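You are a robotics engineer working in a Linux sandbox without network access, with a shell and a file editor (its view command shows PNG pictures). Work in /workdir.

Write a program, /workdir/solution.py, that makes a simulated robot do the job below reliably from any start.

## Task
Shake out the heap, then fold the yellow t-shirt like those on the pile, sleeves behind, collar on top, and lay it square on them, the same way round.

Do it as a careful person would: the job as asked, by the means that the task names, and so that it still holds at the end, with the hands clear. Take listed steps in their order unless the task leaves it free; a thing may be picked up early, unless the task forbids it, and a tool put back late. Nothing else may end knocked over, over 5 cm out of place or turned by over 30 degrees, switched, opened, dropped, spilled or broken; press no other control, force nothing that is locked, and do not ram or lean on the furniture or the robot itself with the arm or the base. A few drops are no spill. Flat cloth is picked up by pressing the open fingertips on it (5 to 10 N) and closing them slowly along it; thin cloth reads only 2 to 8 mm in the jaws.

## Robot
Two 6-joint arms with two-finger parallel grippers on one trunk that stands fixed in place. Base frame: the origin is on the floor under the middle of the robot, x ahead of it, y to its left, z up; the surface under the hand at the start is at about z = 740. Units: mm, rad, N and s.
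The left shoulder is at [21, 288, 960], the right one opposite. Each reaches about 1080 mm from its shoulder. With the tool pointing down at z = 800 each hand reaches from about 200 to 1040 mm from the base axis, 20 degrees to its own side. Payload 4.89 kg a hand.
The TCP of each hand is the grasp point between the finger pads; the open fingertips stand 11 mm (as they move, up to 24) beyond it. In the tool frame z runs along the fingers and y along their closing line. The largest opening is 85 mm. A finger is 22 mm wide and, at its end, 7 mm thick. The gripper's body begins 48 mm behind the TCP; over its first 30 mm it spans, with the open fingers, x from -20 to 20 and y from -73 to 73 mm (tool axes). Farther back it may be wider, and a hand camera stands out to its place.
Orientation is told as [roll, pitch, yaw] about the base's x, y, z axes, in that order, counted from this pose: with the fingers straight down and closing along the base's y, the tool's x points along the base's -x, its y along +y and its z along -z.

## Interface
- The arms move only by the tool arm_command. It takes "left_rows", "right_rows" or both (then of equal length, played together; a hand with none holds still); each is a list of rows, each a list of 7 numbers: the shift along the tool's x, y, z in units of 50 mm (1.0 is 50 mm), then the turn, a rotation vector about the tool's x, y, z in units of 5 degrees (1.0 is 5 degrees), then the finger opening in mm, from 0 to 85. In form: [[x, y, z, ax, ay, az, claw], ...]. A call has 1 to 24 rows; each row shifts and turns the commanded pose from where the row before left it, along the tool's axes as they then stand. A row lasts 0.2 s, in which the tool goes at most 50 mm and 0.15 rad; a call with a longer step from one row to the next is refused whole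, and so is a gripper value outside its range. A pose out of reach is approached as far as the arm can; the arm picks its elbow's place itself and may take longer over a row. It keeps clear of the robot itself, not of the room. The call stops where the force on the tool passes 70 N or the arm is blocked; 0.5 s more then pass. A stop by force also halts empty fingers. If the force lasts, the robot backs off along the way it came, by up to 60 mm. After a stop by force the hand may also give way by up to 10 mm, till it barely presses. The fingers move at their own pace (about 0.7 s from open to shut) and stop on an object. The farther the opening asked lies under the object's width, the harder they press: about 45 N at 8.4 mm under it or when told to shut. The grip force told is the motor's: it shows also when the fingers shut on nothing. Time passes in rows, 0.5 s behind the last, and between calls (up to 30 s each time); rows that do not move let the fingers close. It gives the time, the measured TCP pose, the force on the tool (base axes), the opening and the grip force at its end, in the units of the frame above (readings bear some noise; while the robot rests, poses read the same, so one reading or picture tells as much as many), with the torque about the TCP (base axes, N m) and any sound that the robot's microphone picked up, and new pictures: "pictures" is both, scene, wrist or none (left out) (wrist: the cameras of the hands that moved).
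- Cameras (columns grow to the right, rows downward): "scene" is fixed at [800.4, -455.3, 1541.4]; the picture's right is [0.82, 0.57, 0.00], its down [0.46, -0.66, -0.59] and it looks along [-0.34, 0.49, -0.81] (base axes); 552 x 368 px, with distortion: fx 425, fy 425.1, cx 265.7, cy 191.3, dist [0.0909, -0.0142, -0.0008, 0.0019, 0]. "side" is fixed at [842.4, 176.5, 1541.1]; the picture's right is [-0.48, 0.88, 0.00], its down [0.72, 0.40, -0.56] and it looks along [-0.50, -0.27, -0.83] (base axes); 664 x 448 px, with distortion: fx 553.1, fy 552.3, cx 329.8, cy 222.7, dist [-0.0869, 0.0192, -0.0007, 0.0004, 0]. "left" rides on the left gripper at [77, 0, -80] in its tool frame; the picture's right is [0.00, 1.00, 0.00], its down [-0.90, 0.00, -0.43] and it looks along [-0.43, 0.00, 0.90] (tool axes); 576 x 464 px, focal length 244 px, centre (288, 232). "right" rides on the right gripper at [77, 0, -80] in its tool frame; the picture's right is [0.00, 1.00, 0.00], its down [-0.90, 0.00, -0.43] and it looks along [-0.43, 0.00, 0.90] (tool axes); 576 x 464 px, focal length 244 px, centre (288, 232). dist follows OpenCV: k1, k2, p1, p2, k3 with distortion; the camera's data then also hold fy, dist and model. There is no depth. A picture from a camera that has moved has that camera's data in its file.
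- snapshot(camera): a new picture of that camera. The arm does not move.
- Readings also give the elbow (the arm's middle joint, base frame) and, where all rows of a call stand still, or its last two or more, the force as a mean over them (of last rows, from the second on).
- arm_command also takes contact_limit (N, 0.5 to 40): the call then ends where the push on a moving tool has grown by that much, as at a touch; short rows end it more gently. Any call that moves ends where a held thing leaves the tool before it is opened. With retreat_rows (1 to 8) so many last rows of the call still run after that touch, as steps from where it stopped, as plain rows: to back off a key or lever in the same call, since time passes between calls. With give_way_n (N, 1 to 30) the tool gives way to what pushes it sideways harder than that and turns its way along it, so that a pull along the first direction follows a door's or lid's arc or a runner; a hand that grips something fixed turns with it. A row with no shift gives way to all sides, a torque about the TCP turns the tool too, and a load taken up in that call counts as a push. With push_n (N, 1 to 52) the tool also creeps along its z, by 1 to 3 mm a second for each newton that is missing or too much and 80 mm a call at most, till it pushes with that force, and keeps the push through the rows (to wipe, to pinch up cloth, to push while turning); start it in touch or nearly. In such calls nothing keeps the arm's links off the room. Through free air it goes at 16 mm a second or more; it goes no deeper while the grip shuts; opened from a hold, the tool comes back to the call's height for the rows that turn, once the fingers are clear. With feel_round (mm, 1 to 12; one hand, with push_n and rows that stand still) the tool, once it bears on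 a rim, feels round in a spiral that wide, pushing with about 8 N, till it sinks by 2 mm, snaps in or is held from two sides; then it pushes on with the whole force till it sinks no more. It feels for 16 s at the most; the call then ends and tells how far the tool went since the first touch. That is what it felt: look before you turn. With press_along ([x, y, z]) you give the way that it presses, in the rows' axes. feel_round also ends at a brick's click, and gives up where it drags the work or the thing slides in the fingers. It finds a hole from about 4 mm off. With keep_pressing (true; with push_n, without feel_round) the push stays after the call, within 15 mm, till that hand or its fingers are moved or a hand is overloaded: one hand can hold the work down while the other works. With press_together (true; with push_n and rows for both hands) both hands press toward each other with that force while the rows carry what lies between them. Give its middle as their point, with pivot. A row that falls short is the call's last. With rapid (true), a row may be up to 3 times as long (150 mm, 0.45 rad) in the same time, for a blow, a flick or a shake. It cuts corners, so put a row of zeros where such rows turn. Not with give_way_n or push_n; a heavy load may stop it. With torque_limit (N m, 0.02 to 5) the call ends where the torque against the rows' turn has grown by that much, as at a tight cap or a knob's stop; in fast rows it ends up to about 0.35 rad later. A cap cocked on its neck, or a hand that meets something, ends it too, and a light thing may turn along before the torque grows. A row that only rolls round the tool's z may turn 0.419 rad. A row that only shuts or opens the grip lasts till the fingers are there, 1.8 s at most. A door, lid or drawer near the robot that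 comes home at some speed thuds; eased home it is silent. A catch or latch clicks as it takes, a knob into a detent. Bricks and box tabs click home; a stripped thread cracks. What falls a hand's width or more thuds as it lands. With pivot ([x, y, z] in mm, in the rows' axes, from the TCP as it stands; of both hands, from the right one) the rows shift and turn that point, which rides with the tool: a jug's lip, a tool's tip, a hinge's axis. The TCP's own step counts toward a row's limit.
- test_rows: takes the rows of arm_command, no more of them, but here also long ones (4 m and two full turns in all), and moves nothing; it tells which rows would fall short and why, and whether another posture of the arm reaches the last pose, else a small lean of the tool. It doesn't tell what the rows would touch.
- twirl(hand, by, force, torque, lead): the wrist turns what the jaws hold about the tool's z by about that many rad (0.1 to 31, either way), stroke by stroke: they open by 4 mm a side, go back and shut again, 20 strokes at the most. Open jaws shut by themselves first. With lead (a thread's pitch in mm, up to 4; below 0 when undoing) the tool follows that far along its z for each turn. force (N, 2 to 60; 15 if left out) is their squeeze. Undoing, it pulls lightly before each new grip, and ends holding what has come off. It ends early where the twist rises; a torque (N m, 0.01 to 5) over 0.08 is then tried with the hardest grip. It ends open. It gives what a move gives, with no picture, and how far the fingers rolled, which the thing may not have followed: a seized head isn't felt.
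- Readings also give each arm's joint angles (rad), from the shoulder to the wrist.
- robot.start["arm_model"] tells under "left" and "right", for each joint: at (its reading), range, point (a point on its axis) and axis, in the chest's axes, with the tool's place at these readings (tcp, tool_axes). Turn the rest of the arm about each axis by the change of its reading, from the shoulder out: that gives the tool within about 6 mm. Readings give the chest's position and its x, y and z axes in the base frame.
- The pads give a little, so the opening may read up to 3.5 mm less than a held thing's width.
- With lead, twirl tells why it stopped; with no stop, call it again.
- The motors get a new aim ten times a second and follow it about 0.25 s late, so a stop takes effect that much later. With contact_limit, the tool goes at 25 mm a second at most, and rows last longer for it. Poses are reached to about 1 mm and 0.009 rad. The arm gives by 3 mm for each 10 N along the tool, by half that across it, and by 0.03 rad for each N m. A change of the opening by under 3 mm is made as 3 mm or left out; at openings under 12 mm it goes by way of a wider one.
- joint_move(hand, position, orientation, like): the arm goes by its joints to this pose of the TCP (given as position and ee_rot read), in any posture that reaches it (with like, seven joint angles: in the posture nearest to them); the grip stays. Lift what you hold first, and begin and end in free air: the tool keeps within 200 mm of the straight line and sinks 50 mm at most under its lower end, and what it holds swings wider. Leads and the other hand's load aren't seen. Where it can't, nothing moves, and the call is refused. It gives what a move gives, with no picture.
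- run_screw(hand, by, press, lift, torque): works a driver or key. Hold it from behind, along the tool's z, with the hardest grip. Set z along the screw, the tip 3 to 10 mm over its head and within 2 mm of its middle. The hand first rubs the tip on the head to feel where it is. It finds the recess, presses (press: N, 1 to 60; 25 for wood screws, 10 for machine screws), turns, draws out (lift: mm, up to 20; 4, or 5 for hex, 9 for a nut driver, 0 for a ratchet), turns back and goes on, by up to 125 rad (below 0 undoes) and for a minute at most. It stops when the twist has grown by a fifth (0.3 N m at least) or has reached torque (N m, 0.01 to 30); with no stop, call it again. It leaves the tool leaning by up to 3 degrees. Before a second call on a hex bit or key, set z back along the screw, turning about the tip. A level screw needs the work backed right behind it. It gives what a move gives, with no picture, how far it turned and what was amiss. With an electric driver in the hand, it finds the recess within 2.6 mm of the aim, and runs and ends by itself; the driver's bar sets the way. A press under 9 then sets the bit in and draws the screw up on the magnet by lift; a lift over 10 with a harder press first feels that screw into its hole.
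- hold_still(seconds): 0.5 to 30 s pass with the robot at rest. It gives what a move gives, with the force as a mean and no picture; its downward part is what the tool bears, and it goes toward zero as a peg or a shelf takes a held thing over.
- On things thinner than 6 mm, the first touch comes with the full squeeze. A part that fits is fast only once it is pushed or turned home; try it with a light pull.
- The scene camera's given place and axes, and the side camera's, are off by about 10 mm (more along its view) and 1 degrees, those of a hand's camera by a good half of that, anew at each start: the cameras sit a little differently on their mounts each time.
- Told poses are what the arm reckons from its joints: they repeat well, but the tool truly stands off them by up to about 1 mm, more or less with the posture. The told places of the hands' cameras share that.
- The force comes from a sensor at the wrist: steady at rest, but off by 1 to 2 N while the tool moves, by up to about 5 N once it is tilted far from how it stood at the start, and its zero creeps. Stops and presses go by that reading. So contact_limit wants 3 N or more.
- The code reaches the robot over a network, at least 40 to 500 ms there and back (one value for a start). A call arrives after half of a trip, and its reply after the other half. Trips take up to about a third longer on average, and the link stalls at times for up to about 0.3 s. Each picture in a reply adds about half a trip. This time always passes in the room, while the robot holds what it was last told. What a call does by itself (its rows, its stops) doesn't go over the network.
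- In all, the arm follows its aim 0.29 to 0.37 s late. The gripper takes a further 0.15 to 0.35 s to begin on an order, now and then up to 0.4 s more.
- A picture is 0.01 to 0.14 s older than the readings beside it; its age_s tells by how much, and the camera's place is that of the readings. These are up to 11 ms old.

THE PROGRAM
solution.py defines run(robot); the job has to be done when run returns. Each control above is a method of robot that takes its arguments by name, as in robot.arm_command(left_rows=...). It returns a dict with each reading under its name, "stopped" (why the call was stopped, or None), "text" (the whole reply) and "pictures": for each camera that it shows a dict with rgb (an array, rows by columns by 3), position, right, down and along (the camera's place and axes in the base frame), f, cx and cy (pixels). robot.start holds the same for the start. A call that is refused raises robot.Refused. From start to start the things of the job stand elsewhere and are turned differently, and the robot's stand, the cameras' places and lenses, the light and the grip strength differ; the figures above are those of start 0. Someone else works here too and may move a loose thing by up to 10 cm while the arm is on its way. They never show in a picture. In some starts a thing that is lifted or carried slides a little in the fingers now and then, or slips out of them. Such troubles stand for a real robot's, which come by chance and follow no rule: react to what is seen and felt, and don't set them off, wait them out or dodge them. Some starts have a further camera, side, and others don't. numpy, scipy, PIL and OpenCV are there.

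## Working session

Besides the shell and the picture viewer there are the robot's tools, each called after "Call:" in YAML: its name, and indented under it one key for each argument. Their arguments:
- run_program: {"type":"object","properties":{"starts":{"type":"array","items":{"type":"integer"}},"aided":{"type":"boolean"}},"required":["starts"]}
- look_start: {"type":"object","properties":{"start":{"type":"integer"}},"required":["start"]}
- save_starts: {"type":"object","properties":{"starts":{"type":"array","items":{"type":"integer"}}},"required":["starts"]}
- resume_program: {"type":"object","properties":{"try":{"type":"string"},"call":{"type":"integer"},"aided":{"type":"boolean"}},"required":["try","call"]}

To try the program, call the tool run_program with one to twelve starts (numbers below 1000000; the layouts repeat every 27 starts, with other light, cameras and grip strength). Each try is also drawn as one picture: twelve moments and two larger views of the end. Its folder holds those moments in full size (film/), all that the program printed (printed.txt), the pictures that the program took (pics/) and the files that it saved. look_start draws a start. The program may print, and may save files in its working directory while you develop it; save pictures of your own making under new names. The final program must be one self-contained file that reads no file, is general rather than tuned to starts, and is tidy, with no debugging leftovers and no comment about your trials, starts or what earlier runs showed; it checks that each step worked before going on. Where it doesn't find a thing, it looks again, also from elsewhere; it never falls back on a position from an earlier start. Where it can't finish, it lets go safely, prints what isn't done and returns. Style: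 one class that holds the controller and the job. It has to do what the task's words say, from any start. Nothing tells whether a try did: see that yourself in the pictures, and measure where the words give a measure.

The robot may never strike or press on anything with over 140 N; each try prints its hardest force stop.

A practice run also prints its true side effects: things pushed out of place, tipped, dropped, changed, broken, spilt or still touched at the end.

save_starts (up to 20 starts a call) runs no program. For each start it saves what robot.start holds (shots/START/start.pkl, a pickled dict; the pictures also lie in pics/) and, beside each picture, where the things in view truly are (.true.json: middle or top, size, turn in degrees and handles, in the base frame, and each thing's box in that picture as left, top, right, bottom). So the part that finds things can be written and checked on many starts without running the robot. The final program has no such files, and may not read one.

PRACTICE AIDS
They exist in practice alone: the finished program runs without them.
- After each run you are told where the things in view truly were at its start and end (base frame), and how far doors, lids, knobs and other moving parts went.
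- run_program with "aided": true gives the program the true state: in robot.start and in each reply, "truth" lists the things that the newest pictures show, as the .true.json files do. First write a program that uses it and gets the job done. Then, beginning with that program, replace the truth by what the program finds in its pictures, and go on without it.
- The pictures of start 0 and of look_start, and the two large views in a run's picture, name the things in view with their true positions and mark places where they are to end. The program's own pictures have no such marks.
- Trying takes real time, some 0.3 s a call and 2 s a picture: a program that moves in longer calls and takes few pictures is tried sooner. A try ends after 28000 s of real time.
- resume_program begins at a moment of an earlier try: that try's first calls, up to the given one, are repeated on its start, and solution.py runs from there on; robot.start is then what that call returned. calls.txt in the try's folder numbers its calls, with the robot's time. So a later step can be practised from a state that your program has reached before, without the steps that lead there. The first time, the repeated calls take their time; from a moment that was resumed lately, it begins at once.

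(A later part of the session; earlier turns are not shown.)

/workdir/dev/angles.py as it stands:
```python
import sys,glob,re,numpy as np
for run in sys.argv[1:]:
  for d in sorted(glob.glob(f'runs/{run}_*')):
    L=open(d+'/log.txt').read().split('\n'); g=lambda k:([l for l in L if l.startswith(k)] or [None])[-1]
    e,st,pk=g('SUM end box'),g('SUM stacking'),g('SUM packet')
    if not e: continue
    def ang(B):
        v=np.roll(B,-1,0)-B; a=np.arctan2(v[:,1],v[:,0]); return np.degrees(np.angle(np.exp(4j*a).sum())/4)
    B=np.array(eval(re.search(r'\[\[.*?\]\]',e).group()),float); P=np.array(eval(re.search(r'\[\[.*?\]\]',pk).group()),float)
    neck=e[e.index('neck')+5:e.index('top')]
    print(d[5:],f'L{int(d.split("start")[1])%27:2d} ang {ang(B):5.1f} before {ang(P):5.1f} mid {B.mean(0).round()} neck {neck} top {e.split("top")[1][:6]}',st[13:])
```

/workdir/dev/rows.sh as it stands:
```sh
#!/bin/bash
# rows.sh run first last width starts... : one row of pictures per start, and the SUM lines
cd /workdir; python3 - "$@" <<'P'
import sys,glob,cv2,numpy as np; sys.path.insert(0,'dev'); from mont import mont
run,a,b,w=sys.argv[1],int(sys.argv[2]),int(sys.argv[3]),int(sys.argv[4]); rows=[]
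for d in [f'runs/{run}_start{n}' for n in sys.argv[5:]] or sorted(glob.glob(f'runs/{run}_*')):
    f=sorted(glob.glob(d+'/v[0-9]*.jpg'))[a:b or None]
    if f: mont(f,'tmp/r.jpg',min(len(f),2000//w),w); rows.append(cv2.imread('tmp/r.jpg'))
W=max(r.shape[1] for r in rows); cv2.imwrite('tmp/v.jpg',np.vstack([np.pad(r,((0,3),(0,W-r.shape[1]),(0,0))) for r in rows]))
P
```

Call:
run_program:
  starts: [513,514,518,522,526,521,531,525,516,519,523,520]
  aided: true

```text
start 513: the program ran to its end; ended at 370 s after 148 calls; force stops 0; side effects: none; picture: runs/043_start513/film.png
truly, at the start (base frame, mm): yellow tie-dyed t-shirt middle [654.0, -61.0, 774.0], its own corners (two of the hem, then the upper outer ends) [[732.0, -80.0, 742.0], [661.0, -67.0, 741.0], [642.0, 48.0, 741.0], [680.0, -151.0, 741.0]], the middle of its top edge [580.0, -8.0, 748.0], 20% lying open; folded blue t-shirt middle [402.0, -516.0, 771.0], turned -105.0 degrees; folded pink t-shirt middle [407.0, -520.0, 750.0], turned -106.0 degrees
truly, at the end (base frame, mm): yellow tie-dyed t-shirt middle [617.0, -177.0, 744.0], its own corners (two of the hem, then the upper outer ends) [[392.0, -334.0, 749.0], [393.0, -13.0, 742.0], [713.0, -39.0, 741.0], [705.0, -323.0, 741.0]], the middle of its top edge [815.0, -176.0, 743.0], 92% lying open
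Starting over: the shirt would not lie flat

start 514: the program ran to its end; ended at 498 s after 262 calls; force stops 0; side effects: none; picture: runs/043_start514/film.png
truly, at the start (base frame, mm): yellow tie-dyed t-shirt middle [622.0, -39.0, 774.0], its own corners (two of the hem, then the upper outer ends) [[698.0, -13.0, 742.0], [631.0, -40.0, 741.0], [553.0, 46.0, 741.0], [692.0, -101.0, 741.0]], the middle of its top edge [531.0, -35.0, 748.0], 20% lying open
truly, at the end (base frame, mm): yellow tie-dyed t-shirt middle [479.0, -591.0, 790.0], its own corners (two of the hem, then the upper outer ends) [[543.0, -531.0, 790.0], [536.0, -699.0, 759.0], [491.0, -631.0, 793.0], [479.0, -600.0, 790.0]], the middle of its top edge [608.0, -607.0, 772.0], 33% lying open
Starting over: forced
Not done: the shirt is not to be seen

start 518: the program ran to its end; ended at 433 s after 224 calls; force stops 0; side effects: none; picture: runs/043_start518/film.png
truly, at the start (base frame, mm): yellow tie-dyed t-shirt middle [646.0, 0.0, 774.0], its own corners (two of the hem, then the upper outer ends) [[704.0, 55.0, 742.0], [655.0, 2.0, 741.0], [548.0, 46.0, 741.0], [736.0, -26.0, 741.0]], the middle of its top edge [563.0, -36.0, 748.0], 20% lying open
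truly, at the end (base frame, mm): yellow tie-dyed t-shirt middle [861.0, -442.0, 794.0], its own corners (two of the hem, then the upper outer ends) [[862.0, -354.0, 790.0], [919.0, -397.0, 789.0], [876.0, -467.0, 794.0], [818.0, -417.0, 790.0]], the middle of its top edge [921.0, -332.0, 783.0], 30% lying open; folded blue t-shirt middle [858.0, -424.0, 771.0], turned -29.0 degrees; folded pink t-shirt middle [858.0, -414.0, 750.0], turned -30.0 degrees
Starting over: forced
Not done: the shirt is not to be seen

start 522: the program ran to its end; ended at 545 s after 236 calls; force stops 0; side effects: none; picture: runs/043_start522/film.png
truly, at the start (base frame, mm): yellow tie-dyed t-shirt middle [484.0, 485.0, 774.0], its own corners (two of the hem, then the upper outer ends) [[493.0, 565.0, 742.0], [489.0, 493.0, 741.0], [378.0, 458.0, 741.0], [569.0, 523.0, 741.0]], the middle of its top edge [442.0, 404.0, 748.0], 20% lying open
truly, at the end (base frame, mm): yellow tie-dyed t-shirt middle [970.0, 267.0, 802.0], its own corners (two of the hem, then the upper outer ends) [[987.0, 316.0, 808.0], [1057.0, 358.0, 778.0], [1029.0, 251.0, 799.0], [912.0, 273.0, 812.0]], the middle of its top edge [1038.0, 326.0, 790.0], 20% lying open
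Starting over: forced
Not done: the shirt is not to be seen

start 526: the program ran to its end; ended at 479 s after 245 calls; force stops 0; side effects: none; picture: runs/043_start526/film.png
truly, at the start (base frame, mm): yellow tie-dyed t-shirt middle [527.0, 395.0, 774.0], its own corners (two of the hem, then the upper outer ends) [[607.0, 391.0, 742.0], [534.0, 390.0, 741.0], [493.0, 499.0, 741.0], [570.0, 312.0, 741.0]], the middle of its top edge [443.0, 431.0, 748.0], 20% lying open; folded blue t-shirt middle [345.0, -94.0, 771.0], turned -85.0 degrees; folded pink t-shirt middle [354.0, -89.0, 750.0], turned -86.0 degrees
truly, at the end (base frame, mm): yellow tie-dyed t-shirt middle [343.0, -104.0, 795.0], its own corners (two of the hem, then the upper outer ends) [[416.0, -70.0, 791.0], [421.0, -140.0, 789.0], [356.0, -137.0, 798.0], [324.0, -33.0, 792.0]], the middle of its top edge [461.0, -87.0, 782.0], 30% lying open
Starting over: forced
Not done: the shirt is not to be seen

start 521: the program ran to its end; ended at 496 s after 255 calls; force stops 0; side effects: none; picture: runs/043_start521/film.png
truly, at the start (base frame, mm): yellow tie-dyed t-shirt middle [692.0, 108.0, 774.0], its own corners (two of the hem, then the upper outer ends) [[714.0, 185.0, 742.0], [698.0, 115.0, 741.0], [583.0, 98.0, 741.0], [783.0, 132.0, 741.0]], the middle of its top edge [638.0, 35.0, 748.0], 20% lying open; folded blue t-shirt middle [812.0, -353.0, 771.0], turned -13.0 degrees; folded pink t-shirt middle [815.0, -350.0, 750.0], turned -14.0 degrees
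truly, at the end (base frame, mm): yellow tie-dyed t-shirt middle [824.0, -377.0, 792.0], its own corners (two of the hem, then the upper outer ends) [[775.0, -295.0, 791.0], [884.0, -350.0, 786.0], [878.0, -383.0, 800.0], [812.0, -333.0, 790.0]], the middle of its top edge [875.0, -256.0, 783.0], 34% lying open; folded blue t-shirt middle [812.0, -353.0, 771.0], turned -13.0 degrees
Starting over: forced
Not done: the shirt is not to be seen

start 531: the program ran to its end; ended at 537 s after 233 calls; force stops 0; side effects: none; picture: runs/043_start531/film.png
truly, at the start (base frame, mm): yellow tie-dyed t-shirt middle [486.0, 469.0, 774.0], its own corners (two of the hem, then the upper outer ends) [[510.0, 546.0, 742.0], [492.0, 476.0, 741.0], [377.0, 464.0, 741.0], [577.0, 490.0, 741.0]], the middle of its top edge [429.0, 398.0, 748.0], 20% lying open
truly, at the end (base frame, mm): yellow tie-dyed t-shirt middle [568.0, 417.0, 745.0], its own corners (two of the hem, then the upper outer ends) [[316.0, 292.0, 742.0], [373.0, 595.0, 744.0], [686.0, 575.0, 751.0], [642.0, 230.0, 741.0]], the middle of its top edge [759.0, 385.0, 753.0], 92% lying open
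Starting over: a fold is out of reach

start 525: the program ran to its end; ended at 435 s after 233 calls; force stops 0; side effects: none; picture: runs/043_start525/film.png
truly, at the start (base frame, mm): yellow tie-dyed t-shirt middle [577.0, -72.0, 774.0], its own corners (two of the hem, then the upper outer ends) [[657.0, -79.0, 742.0], [585.0, -77.0, 741.0], [547.0, 33.0, 741.0], [617.0, -157.0, 741.0]], the middle of its top edge [495.0, -32.0, 748.0], 20% lying open
truly, at the end (base frame, mm): yellow tie-dyed t-shirt middle [407.0, -592.0, 795.0], its own corners (two of the hem, then the upper outer ends) [[478.0, -532.0, 795.0], [496.0, -620.0, 792.0], [409.0, -654.0, 791.0], [360.0, -501.0, 800.0]], the middle of its top edge [529.0, -597.0, 783.0], 32% lying open; folded blue t-shirt middle [418.0, -598.0, 771.0], turned -79.0 degrees; folded pink t-shirt middle [426.0, -590.0, 750.0], turned -80.0 degrees
Starting over: forced
Not done: the shirt is not to be seen

start 516: the program ran to its end; ended at 450 s after 211 calls; force stops 0; side effects: none; picture: runs/043_start516/film.png
truly, at the start (base frame, mm): yellow tie-dyed t-shirt middle [786.0, 0.0, 774.0], its own corners (two of the hem, then the upper outer ends) [[866.0, 12.0, 742.0], [795.0, -3.0, 741.0], [733.0, 96.0, 741.0], [844.0, -73.0, 741.0]], the middle of its top edge [698.0, 20.0, 748.0], 20% lying open; folded blue t-shirt middle [563.0, -549.0, 771.0], turned -105.0 degrees; folded pink t-shirt middle [569.0, -553.0, 750.0], turned -106.0 degrees
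truly, at the end (base frame, mm): yellow tie-dyed t-shirt middle [679.0, -113.0, 744.0], its own corners (two of the hem, then the upper outer ends) [[449.0, -254.0, 747.0], [463.0, 47.0, 750.0], [797.0, 111.0, 747.0], [780.0, -250.0, 741.0]], the middle of its top edge [867.0, -140.0, 742.0], 91% lying open
Starting over: forced

start 519: the program ran to its end; ended at 669 s after 303 calls; force stops 0; side effects: none; picture: runs/043_start519/film.png
truly, at the start (base frame, mm): yellow tie-dyed t-shirt middle [767.0, 39.0, 774.0], its own corners (two of the hem, then the upper outer ends) [[811.0, 106.0, 742.0], [774.0, 43.0, 741.0], [660.0, 64.0, 741.0], [860.0, 33.0, 741.0]], the middle of its top edge [692.0, -13.0, 748.0], 20% lying open; folded blue t-shirt middle [931.0, -480.0, 771.0], turned -49.0 degrees; folded pink t-shirt middle [938.0, -477.0, 750.0], turned -50.0 degrees
truly, at the end (base frame, mm): yellow tie-dyed t-shirt middle [684.0, -94.0, 746.0], its own corners (two of the hem, then the upper outer ends) [[611.0, -349.0, 745.0], [410.0, -128.0, 750.0], [628.0, 79.0, 741.0], [849.0, -148.0, 741.0]], the middle of its top edge [829.0, 39.0, 742.0], 91% lying open; folded blue t-shirt middle [931.0, -480.0, 771.0], turned -49.0 degrees; folded pink t-shirt middle [938.0, -477.0, 750.0], turned -50.0 degrees
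Starting over: forced
Not done: the shirt would not lie flat

start 523: the program ran to its end; ended at 555 s after 247 calls; force stops 0; side effects: none; picture: runs/043_start523/film.png
truly, at the start (base frame, mm): yellow tie-dyed t-shirt middle [705.0, 51.0, 774.0], its own corners (two of the hem, then the upper outer ends) [[777.0, 86.0, 742.0], [714.0, 51.0, 741.0], [626.0, 126.0, 741.0], [782.0, -1.0, 741.0]], the middle of its top edge [614.0, 43.0, 748.0], 20% lying open
truly, at the end (base frame, mm): yellow tie-dyed t-shirt middle [726.0, -45.0, 745.0], its own corners (two of the hem, then the upper outer ends) [[567.0, -271.0, 742.0], [466.0, 28.0, 743.0], [747.0, 144.0, 748.0], [861.0, -171.0, 741.0]], the middle of its top edge [914.0, 19.0, 742.0], 93% lying open
Starting over: forced

start 520: the program ran to its end; ended at 590 s after 253 calls; force stops 0; side effects: none; picture: runs/043_start520/film.png
truly, at the start (base frame, mm): yellow tie-dyed t-shirt middle [691.0, 26.0, 774.0], its own corners (two of the hem, then the upper outer ends) [[771.0, 35.0, 742.0], [699.0, 23.0, 741.0], [641.0, 123.0, 741.0], [747.0, -49.0, 741.0]], the middle of its top edge [603.0, 49.0, 748.0], 20% lying open; folded blue t-shirt middle [473.0, -422.0, 771.0], turned -82.0 degrees; folded pink t-shirt middle [481.0, -415.0, 750.0], turned -83.0 degrees
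truly, at the end (base frame, mm): yellow tie-dyed t-shirt middle [555.0, -45.0, 745.0], its own corners (two of the hem, then the upper outer ends) [[770.0, 117.0, 744.0], [773.0, -167.0, 745.0], [433.0, -192.0, 757.0], [453.0, 130.0, 741.0]], the middle of its top edge [363.0, -73.0, 743.0], 91% lying open
Starting over: forced
```

```bash
cd /workdir; for d in runs/043_*; do echo "== $d $(( ${d##*start} % 27 ))"; grep -E "^SUM (att|extra|flat)|^< \(|END|Trace" $d/log.txt | cut -c1-120 | sed 's/np\.//g; s/array//; s/float64//' | tr '\n' ';'; echo; done; python3 dev/angles.py 043; python3 dev/strips.py 043 514 518 522 526 521 531 525 516 519 523 520
```

```text
== runs/043_start513 0
SUM attempt 0 A pile;< ([False, True], False, False) (([ 560., -325.,   80.]), (2.0));< ([True_], False, False) (([510.,  25., 270.]), (3.7));< ([False_], True, True) (([ 385., -175.,    0.]), (4.7));< ([False, True], False, False) (([ 560., -325.,   80.]), (2.0));< ([True_], False, False) (([510.,  25., 270.]), (2.8));< ([False_], True, True) (([ 385., -175.,    0.]), (4.3));SUM attempt 1 A pile;SUM flat again;END real 2911;
== runs/043_start514 1
SUM attempt 0 B pile;< ([False, True], False, False) (([ 535., -300.,   70.]), (1.4));< ([True_], False, False) (([585.,  75., 270.]), (3.2));< ([False_], True, True) (([360., -75., 350.]), (3.5));SUM extra pinch 1 False;SUM extra pinch -1 True;SUM extra pinch -1 True;SUM attempt 1 B pile;< ([False], False, False) None;< ([False], False, False) None;< ([False], False, False) None;< ([False], False, False) None;< ([False], False, False) None;< ([False], False, False) None;< ([False], False, False) None;< ([False], False, False) None;< ([False], False, False) None;< ([False], False, False) None;< ([False], False, False) None;< ([False], False, False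) None;< ([False], False, False) None;< ([False], False, False) None;< ([False], False, False) None;< ([False], False, False) None;< ([False], False, False) None;< ([False], False, False) None;END real 3180;
== runs/043_start516 3
SUM attempt 0 A packet;< ([False, True], False, False) (([ 635., -275.,   90.]), (3.3));< ([True_], False, False) (([ 810., -125.,  190.]), (11.5));< ([False_], True, True) (([ 435., -125.,    0.]), (4.1));SUM extra pinch 1 False;SUM extra pinch -1 False;SUM attempt 1 A packet;< ([False, True], False, False) (([ 660., -300.,  100.]), (4.4));< ([False, True], False, False) (([ 635., -250.,   90.]), (4.3));SUM flat again;END real 3092;
== runs/043_start518 5
SUM attempt 0 C pile;< ([False, True], False, False) (([735.,   0., 220.]), (11.1));< ([False_], True, True) (([ 485., -225.,   40.]), (12.6));SUM extra pinch 1 True;SUM extra pinch 1 False;SUM extra pinch -1 False;SUM attempt 1 C pile;< ([False], False, False) None;< ([False], False, False) None;< ([False], False, False) None;< ([False], False, False) None;< ([False], False, False) None;< ([False], False, False) None;< ([False], False, False) None;< ([False], False, False) None;< ([False], False, False) None;< ([False], False, False) None;< ([False], False, False) None;< ([False], False, False) None;< ([False], False, False) None;< ([False], False, False) None;< ([False], False, False) None;< ([False], False, False) None;< ([False], False, False) None;< ([False], False, False) None;END real 2746;
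== runs/043_start519 6
SUM attempt 0 B packet;< ([False, True], False, False) (([ 560., -275.,   50.]), (11.8));< ([False_], True, True) (([710.,  75., 270.]), (12.3));SUM extra pinch -1 False;SUM extra pinch 1 True;SUM extra pinch 1 False;SUM attempt 1 B packet;< ([False, True], False, False) (([ 560., -250.,   50.]), (11.4));< ([False, True], False, False) (([ 560., -275.,   50.]), (10.8));< ([False, True], False, False) (([ 560., -275.,   50.]), (10.9));< ([False, True], False, False) (([ 560., -275.,   50.]), (10.9));< ([True_], False, False) (([785., -25., 220.]), (11.4));< ([False_], True, True) (([ 510., -250.,   40.]), (14.3));END real 4214;
== runs/043_start520 7
SUM attempt 0 D strip;< ([False, True], False, False) (([585., 100., 260.]), (0.8));< ([False_], True, True) (([785., -25., 180.]), (2.8));< ([False_], True, True) (([785., -25., 180.]), (2.4));< ([False_], True, True) (([785., -25., 180.]), (2.4));SUM extra pinch -1 False;SUM extra pinch 1 True;SUM extra pinch 1 True;SUM attempt 1 D strip;< ([False, True], False, False) (([560., 125., 260.]), (0.4));< ([False, True], False, False) (([560., 125., 260.]), (0.4));< ([False_], True, True) (([785., -25., 180.]), (2.6));SUM flat again;END real 3547;
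== runs/043_start521 8
SUM attempt 0 B pile;< ([False, True], False, False) (([ 710., -125.,  130.]), (6.8));< ([False_], True, True) (([860., -25., 180.]), (9.7));SUM extra pinch 1 False;SUM extra pinch -1 True;SUM extra pinch -1 True;SUM attempt 1 B pile;< ([False], False, False) None;< ([False], False, False) None;< ([False], False, False) None;< ([False], False, False) None;< ([False], False, False) None;< ([False], False, False) None;< ([False], False, False) None;< ([False], False, False) None;< ([False], False, False) None;< ([False], False, False) None;< ([False], False, False) None;< ([False], False, False) None;< ([False], False, False) None;< ([False], False, False) None;< ([False], False, False) None;< ([False], False, False) None;< ([False], False, False) None;< ([False], False, False) None;END real 2931;
== runs/043_start522 9
SUM attempt 0 D pile;< ([False, True], False, False) (([710., 400., 170.]), (12.5));< ([True_], False, False) (([360., 425., 350.]), (11.4));< ([False_], True, True) (([735., 350., 170.]), (19.7));SUM extra pinch 1 False;SUM extra pinch -1 False;SUM attempt 1 D pile;< ([False], False, False) None;< ([False], False, False) None;< ([False], False, False) None;< ([False], False, False) None;< ([False], False, False) None;< ([False], False, False) None;< ([False], False, False) None;< ([False], False, False) None;< ([False], False, False) None;< ([False], False, False) None;< ([False], False, False) None;< ([False], False, False) None;< ([False], False, False) None;< ([False], False, False) None;< ([False], False, False) None;< ([False], False, False) None;< ([False], False, False) None;< ([False], False, False) None;END real 3110;
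== runs/043_start523 10
SUM attempt 0 C strip;< ([False, True], False, False) (([ 560., -200.,   50.]), (11.5));< ([True_], False, False) (([835.,   0., 200.]), (12.3));< ([False_], True, True) (([ 510., -125.,   20.]), (14.4));SUM extra pinch 1 True;SUM extra pinch 1 False;SUM extra pinch -1 False;SUM attempt 1 C strip;< ([False, True], False, False) (([ 560., -200.,   50.]), (11.1));< ([False, True], False, False) (([ 560., -200.,   50.]), (11.6));< ([True_], False, False) (([835.,   0., 200.]), (12.3));< ([False_], True, True) (([ 510., -125.,   20.]), (14.3));SUM flat again;END real 3465;
== runs/043_start525 12
SUM attempt 0 A pile;< ([False, True], False, False) (([ 485., -350.,   70.]), (2.1));< ([True_], False, False) (([535.,  25., 270.]), (3.1));< ([False_], True, True) (([ 385., -175.,    0.]), (4.6));SUM extra pinch 1 False;SUM extra pinch -1 False;SUM attempt 1 A pile;< ([False], False, False) None;< ([False], False, False) None;< ([False], False, False) None;< ([False], False, False) None;< ([False], False, False) None;< ([False], False, False) None;< ([False], False, False) None;< ([False], False, False) None;< ([False], False, False) None;< ([False], False, False) None;< ([False], False, False) None;< ([False], False, False) None;< ([False], False, False) None;< ([False], False, False) None;< ([False], False, False) None;< ([False], False, False) None;< ([False], False, False) None;< ([False], False, False) None;END real 2854;
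== runs/043_start526 13
SUM attempt 0 A pile;< ([False, True], False, False) (([560., 400., 260.]), (5.3));< ([True_], False, False) (([710., 200., 160.]), (11.7));< ([False_], True, True) (([435., 325., 330.]), (11.8));SUM extra pinch -1 False;SUM extra pinch 1 False;SUM attempt 1 A pile;< ([False], False, False) None;< ([False], False, False) None;< ([False], False, False) None;< ([False], False, False) None;< ([False], False, False) None;< ([False], False, False) None;< ([False], False, False) None;< ([False], False, False) None;< ([False], False, False) None;< ([False], False, False) None;< ([False], False, False) None;< ([False], False, False) None;< ([False], False, False) None;< ([False], False, False) None;< ([False], False, False) None;< ([False], False, False) None;< ([False], False, False) None;< ([False], False, False) None;END real 2817;
== runs/043_start531 18
SUM attempt 0 C pile;< ([False, True], False, False) (([685., 400., 170.]), (12.5));< ([True_], False, False) (([360., 425., 350.]), (11.2));< ([False_], True, True) (([735., 400., 170.]), (27.7));SUM extra pinch 1 False;SUM extra pinch -1 False;SUM attempt 1 C pile;< ([False, True], False, False) None;< ([False, True], False, False) (([685., 400., 170.]), (10.6));< ([False, True], False, False) (([710., 400., 170.]), (12.5));< ([True_], False, False) (([685., 400., 170.]), (12.1));< ([False_], True, True) (([335., 450., 350.]), (31.8));SUM flat again;END real 3367;
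043_start514 L 1 ang   0.1 before   4.9 mid [124. -15.] neck [238. -19.]  top  820.0 8.0  ('right', 1, 1.2, -1) lean 0.7 far 1160 push 11 spin -170
043_start518 L 5 ang  -1.1 before  -1.9 mid [116.  -8.] neck [226. -10.]  top  814.0 8.4  ('right', 1, 0.9, -1) lean 0.8 far 945 push 71 spin -161
043_start521 L 8 ang  -5.1 before   2.4 mid [102. -21.] neck [223. -40.]  top  813.0 5.5  ('right', 1, 0.3, -1) lean 0.8 far 515 push 28 spin 89
043_start522 L 9 ang  22.1 before  -2.6 mid [ 91. -27.] neck [140. -88.]  top  836.0 12.8  ('left', 1, 0.9, 1) lean 0.8 far 709 push 252 spin 106
043_start525 L12 ang  -2.7 before  -2.7 mid [110.   9.] neck [224. -20.]  top  825.0 11.2  ('right', -1, 1.2, -1) lean 0.8 far 289 push 0 spin -169
043_start526 L13 ang  -0.2 before  -0.5 mid [122.  -8.] neck [232.  -3.]  top  819.0 6.6  ('left', 1, 1.2, -1) lean 0.4 far 675 push 0 spin -144
runs/043_start514 landed [3. 2.] -1.1 folds 7
runs/043_start518 landed [-2.  5.] 0.4 folds 6
runs/043_start522 landed [5. 9.] 0.0 folds 5
runs/043_start526 landed [3. 5.] -0.4 folds 5
runs/043_start521 landed [-7.  4.] -1.8 folds 7
runs/043_start531 landed [-16.   1.] 4.6 folds 5
runs/043_start525 landed [2. 1.] -1.4 folds 5
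runs/043_start516 landed [3. 2.] -0.7 folds 5
runs/043_start519 landed [13.  6.] 0.2 folds 6
runs/043_start523 landed [6. 2.] -1.0 folds 5
runs/043_start520 landed [10.  0.] 0.3 folds 6
```

View /workdir/tmp/v.jpg

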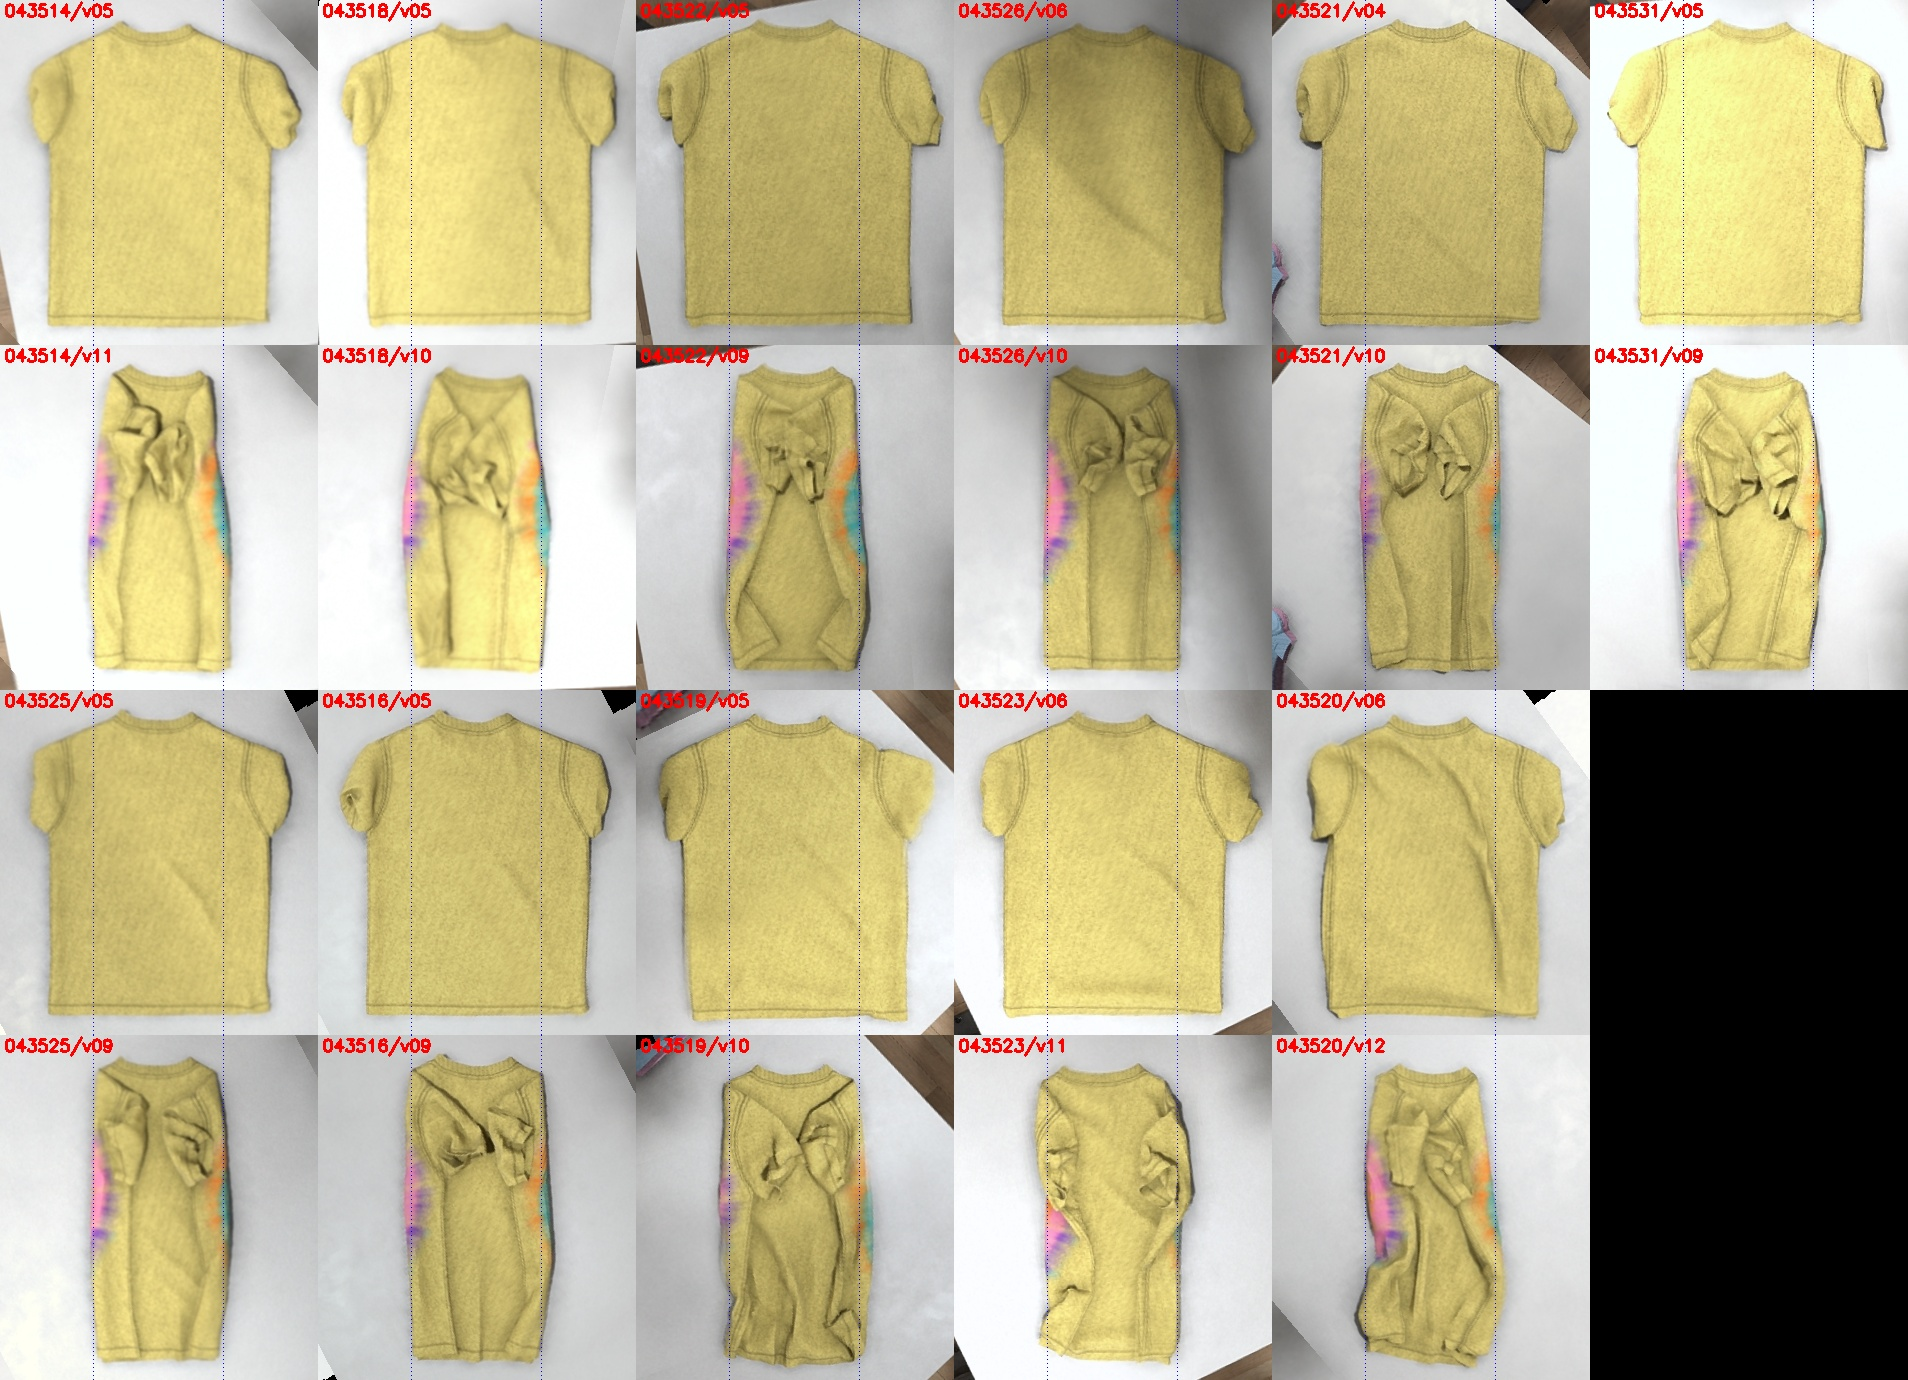

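```bash
cd /workdir; dev/rows.sh 043 1 12 200 513 520 531; grep -E "^< (find_hem|body)|^   fit|^   T|^< set|^< pinch" runs/043_start513/log.txt | cut -c1-110 | sed -n 1,70p
```

```text
   T [[732, -80, 742], [661, -67, 741], [642, 48, 741], [680, -151, 741], [580, -8, 748]] box [[583, 26], [687
   T [[732, -80, 742], [661, -67, 741], [642, 48, 741], [680, -151, 741], [580, -8, 748]] box [[583, 26], [687
< find_hem None
< pinch True
< set_down True
   T [[775, -81, 742], [480, -53, 742], [362, -333, 752], [784, -323, 752], [573, -210, 742]] box [[469, -48],
   fit 4 [626.  -55.3 262.5] 3.7 7.9
   fit 4 [ 445.9 -183.8   -9.4] 5.5 33.9
   fit 4 [ 767.5 -208.6  174.9] 12.1 27.8
< find_hem [626.  -55.3   4.6]
   fit 4 [623.7 -54.7 262.7] 3.6 18.3
< body_lies_flat False
< pinch True
< set_down True
   T [[685, -240, 742], [404, -245, 743], [297, 14, 750], [738, -22, 741], [498, -112, 746]] box [[288, 31], [
   fit 4 [ 702.9 -123.9  169.7] 11.7 28.8
   fit 4 [ 373.8 -135.1   12.1] 10.0 30.2
   fit 4 [ 374.4 -140.    15.3] 10.1 27.7
   fit 4 [ 542.1 -263.2   92.9] 5.3 29.9
< find_hem [ 542.1 -263.2    1.6]
   fit 4 [ 540.5 -263.9   93. ] 5.1 31.5
< body_lies_flat False
< pinch True
< set_down True
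   T [[401, -298, 742], [415, -82, 742], [716, -38, 741], [695, -343, 741], [816, -178, 742]] box [[393, -308]
   fit 4 [539.2 -28.4 -81.3] 16.6 100.4
   fit 4 [ 394.2 -177.8   -2.8] 8.3 23.1
   fit 4 [ 530.8 -338.9   74.3] 17.0 81.8
   fit 4 [ 530.8 -338.9   74.3] 17.0 81.8
< find_hem None
< pinch True
< set_down True
   T [[745, -49, 747], [493, 7, 742], [326, -292, 749], [760, -373, 751], [547, -245, 746]] box [[319, -284], 
   fit 4 [ 736.9 -204.1  167.4] 8.4 38.7
   fit 4 [ 736.9 -204.2  167.4] 8.3 38.7
   fit 4 [623.7  -0.3 257.3] 5.3 20.6
   fit 4 [ 433.  -129.7  -12.7] 12.5 48.4
   fit 4 [ 429.5 -147.1  -11.4] 12.4 47.4
< find_hem [623.7  -0.3   4.5]
   fit 4 [623.5  -0.2 256.8] 4.0 21.5
< body_lies_flat False
< pinch True
< set_down True
   T [[666, -317, 743], [351, -296, 752], [293, 34, 753], [711, 40, 752], [515, 24, 742]] box [[351, -296], [6
   fit 4 [ 349.6 -137.7   -1. ] 7.6 31.5
   fit 4 [ 504. -309.   87.] 3.6 9.9
   fit 4 [ 673.9 -163.9  176.9] 4.8 36.2
< find_hem [ 504.  -309.     1.5]
   fit 4 [ 504.1 -309.1   87.1] 4.3 8.6
< body_lies_flat False
< pinch True
< set_down True
   T [[392, -334, 749], [393, -13, 742], [713, -39, 741], [705, -323, 741], [815, -176, 743]] box [[393, -13],
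   T [[392, -334, 749], [393, -13, 742], [713, -39, 741], [705, -323, 741], [815, -176, 743]] box [[393, -13],
   T [[392, -334, 749], [393, -13, 742], [713, -39, 741], [705, -323, 741], [815, -176, 743]] box [[393, -13],
   fit 4 [539.3 -11.4 -85.7] 16.3 107.0
   fit 4 [ 389.7 -171.3   -0.5] 2.7 9.5
   fit 4 [ 526.5 -341.    80. ] 17.0 92.3
< find_hem [ 389.7 -171.3   -0. ]
   fit 4 [ 389.7 -172.4   -0.5] 3.2 9.0
< body_lies_flat True
   fit 4 [ 389.7 -172.4   -0.5] 3.2 9.0
```

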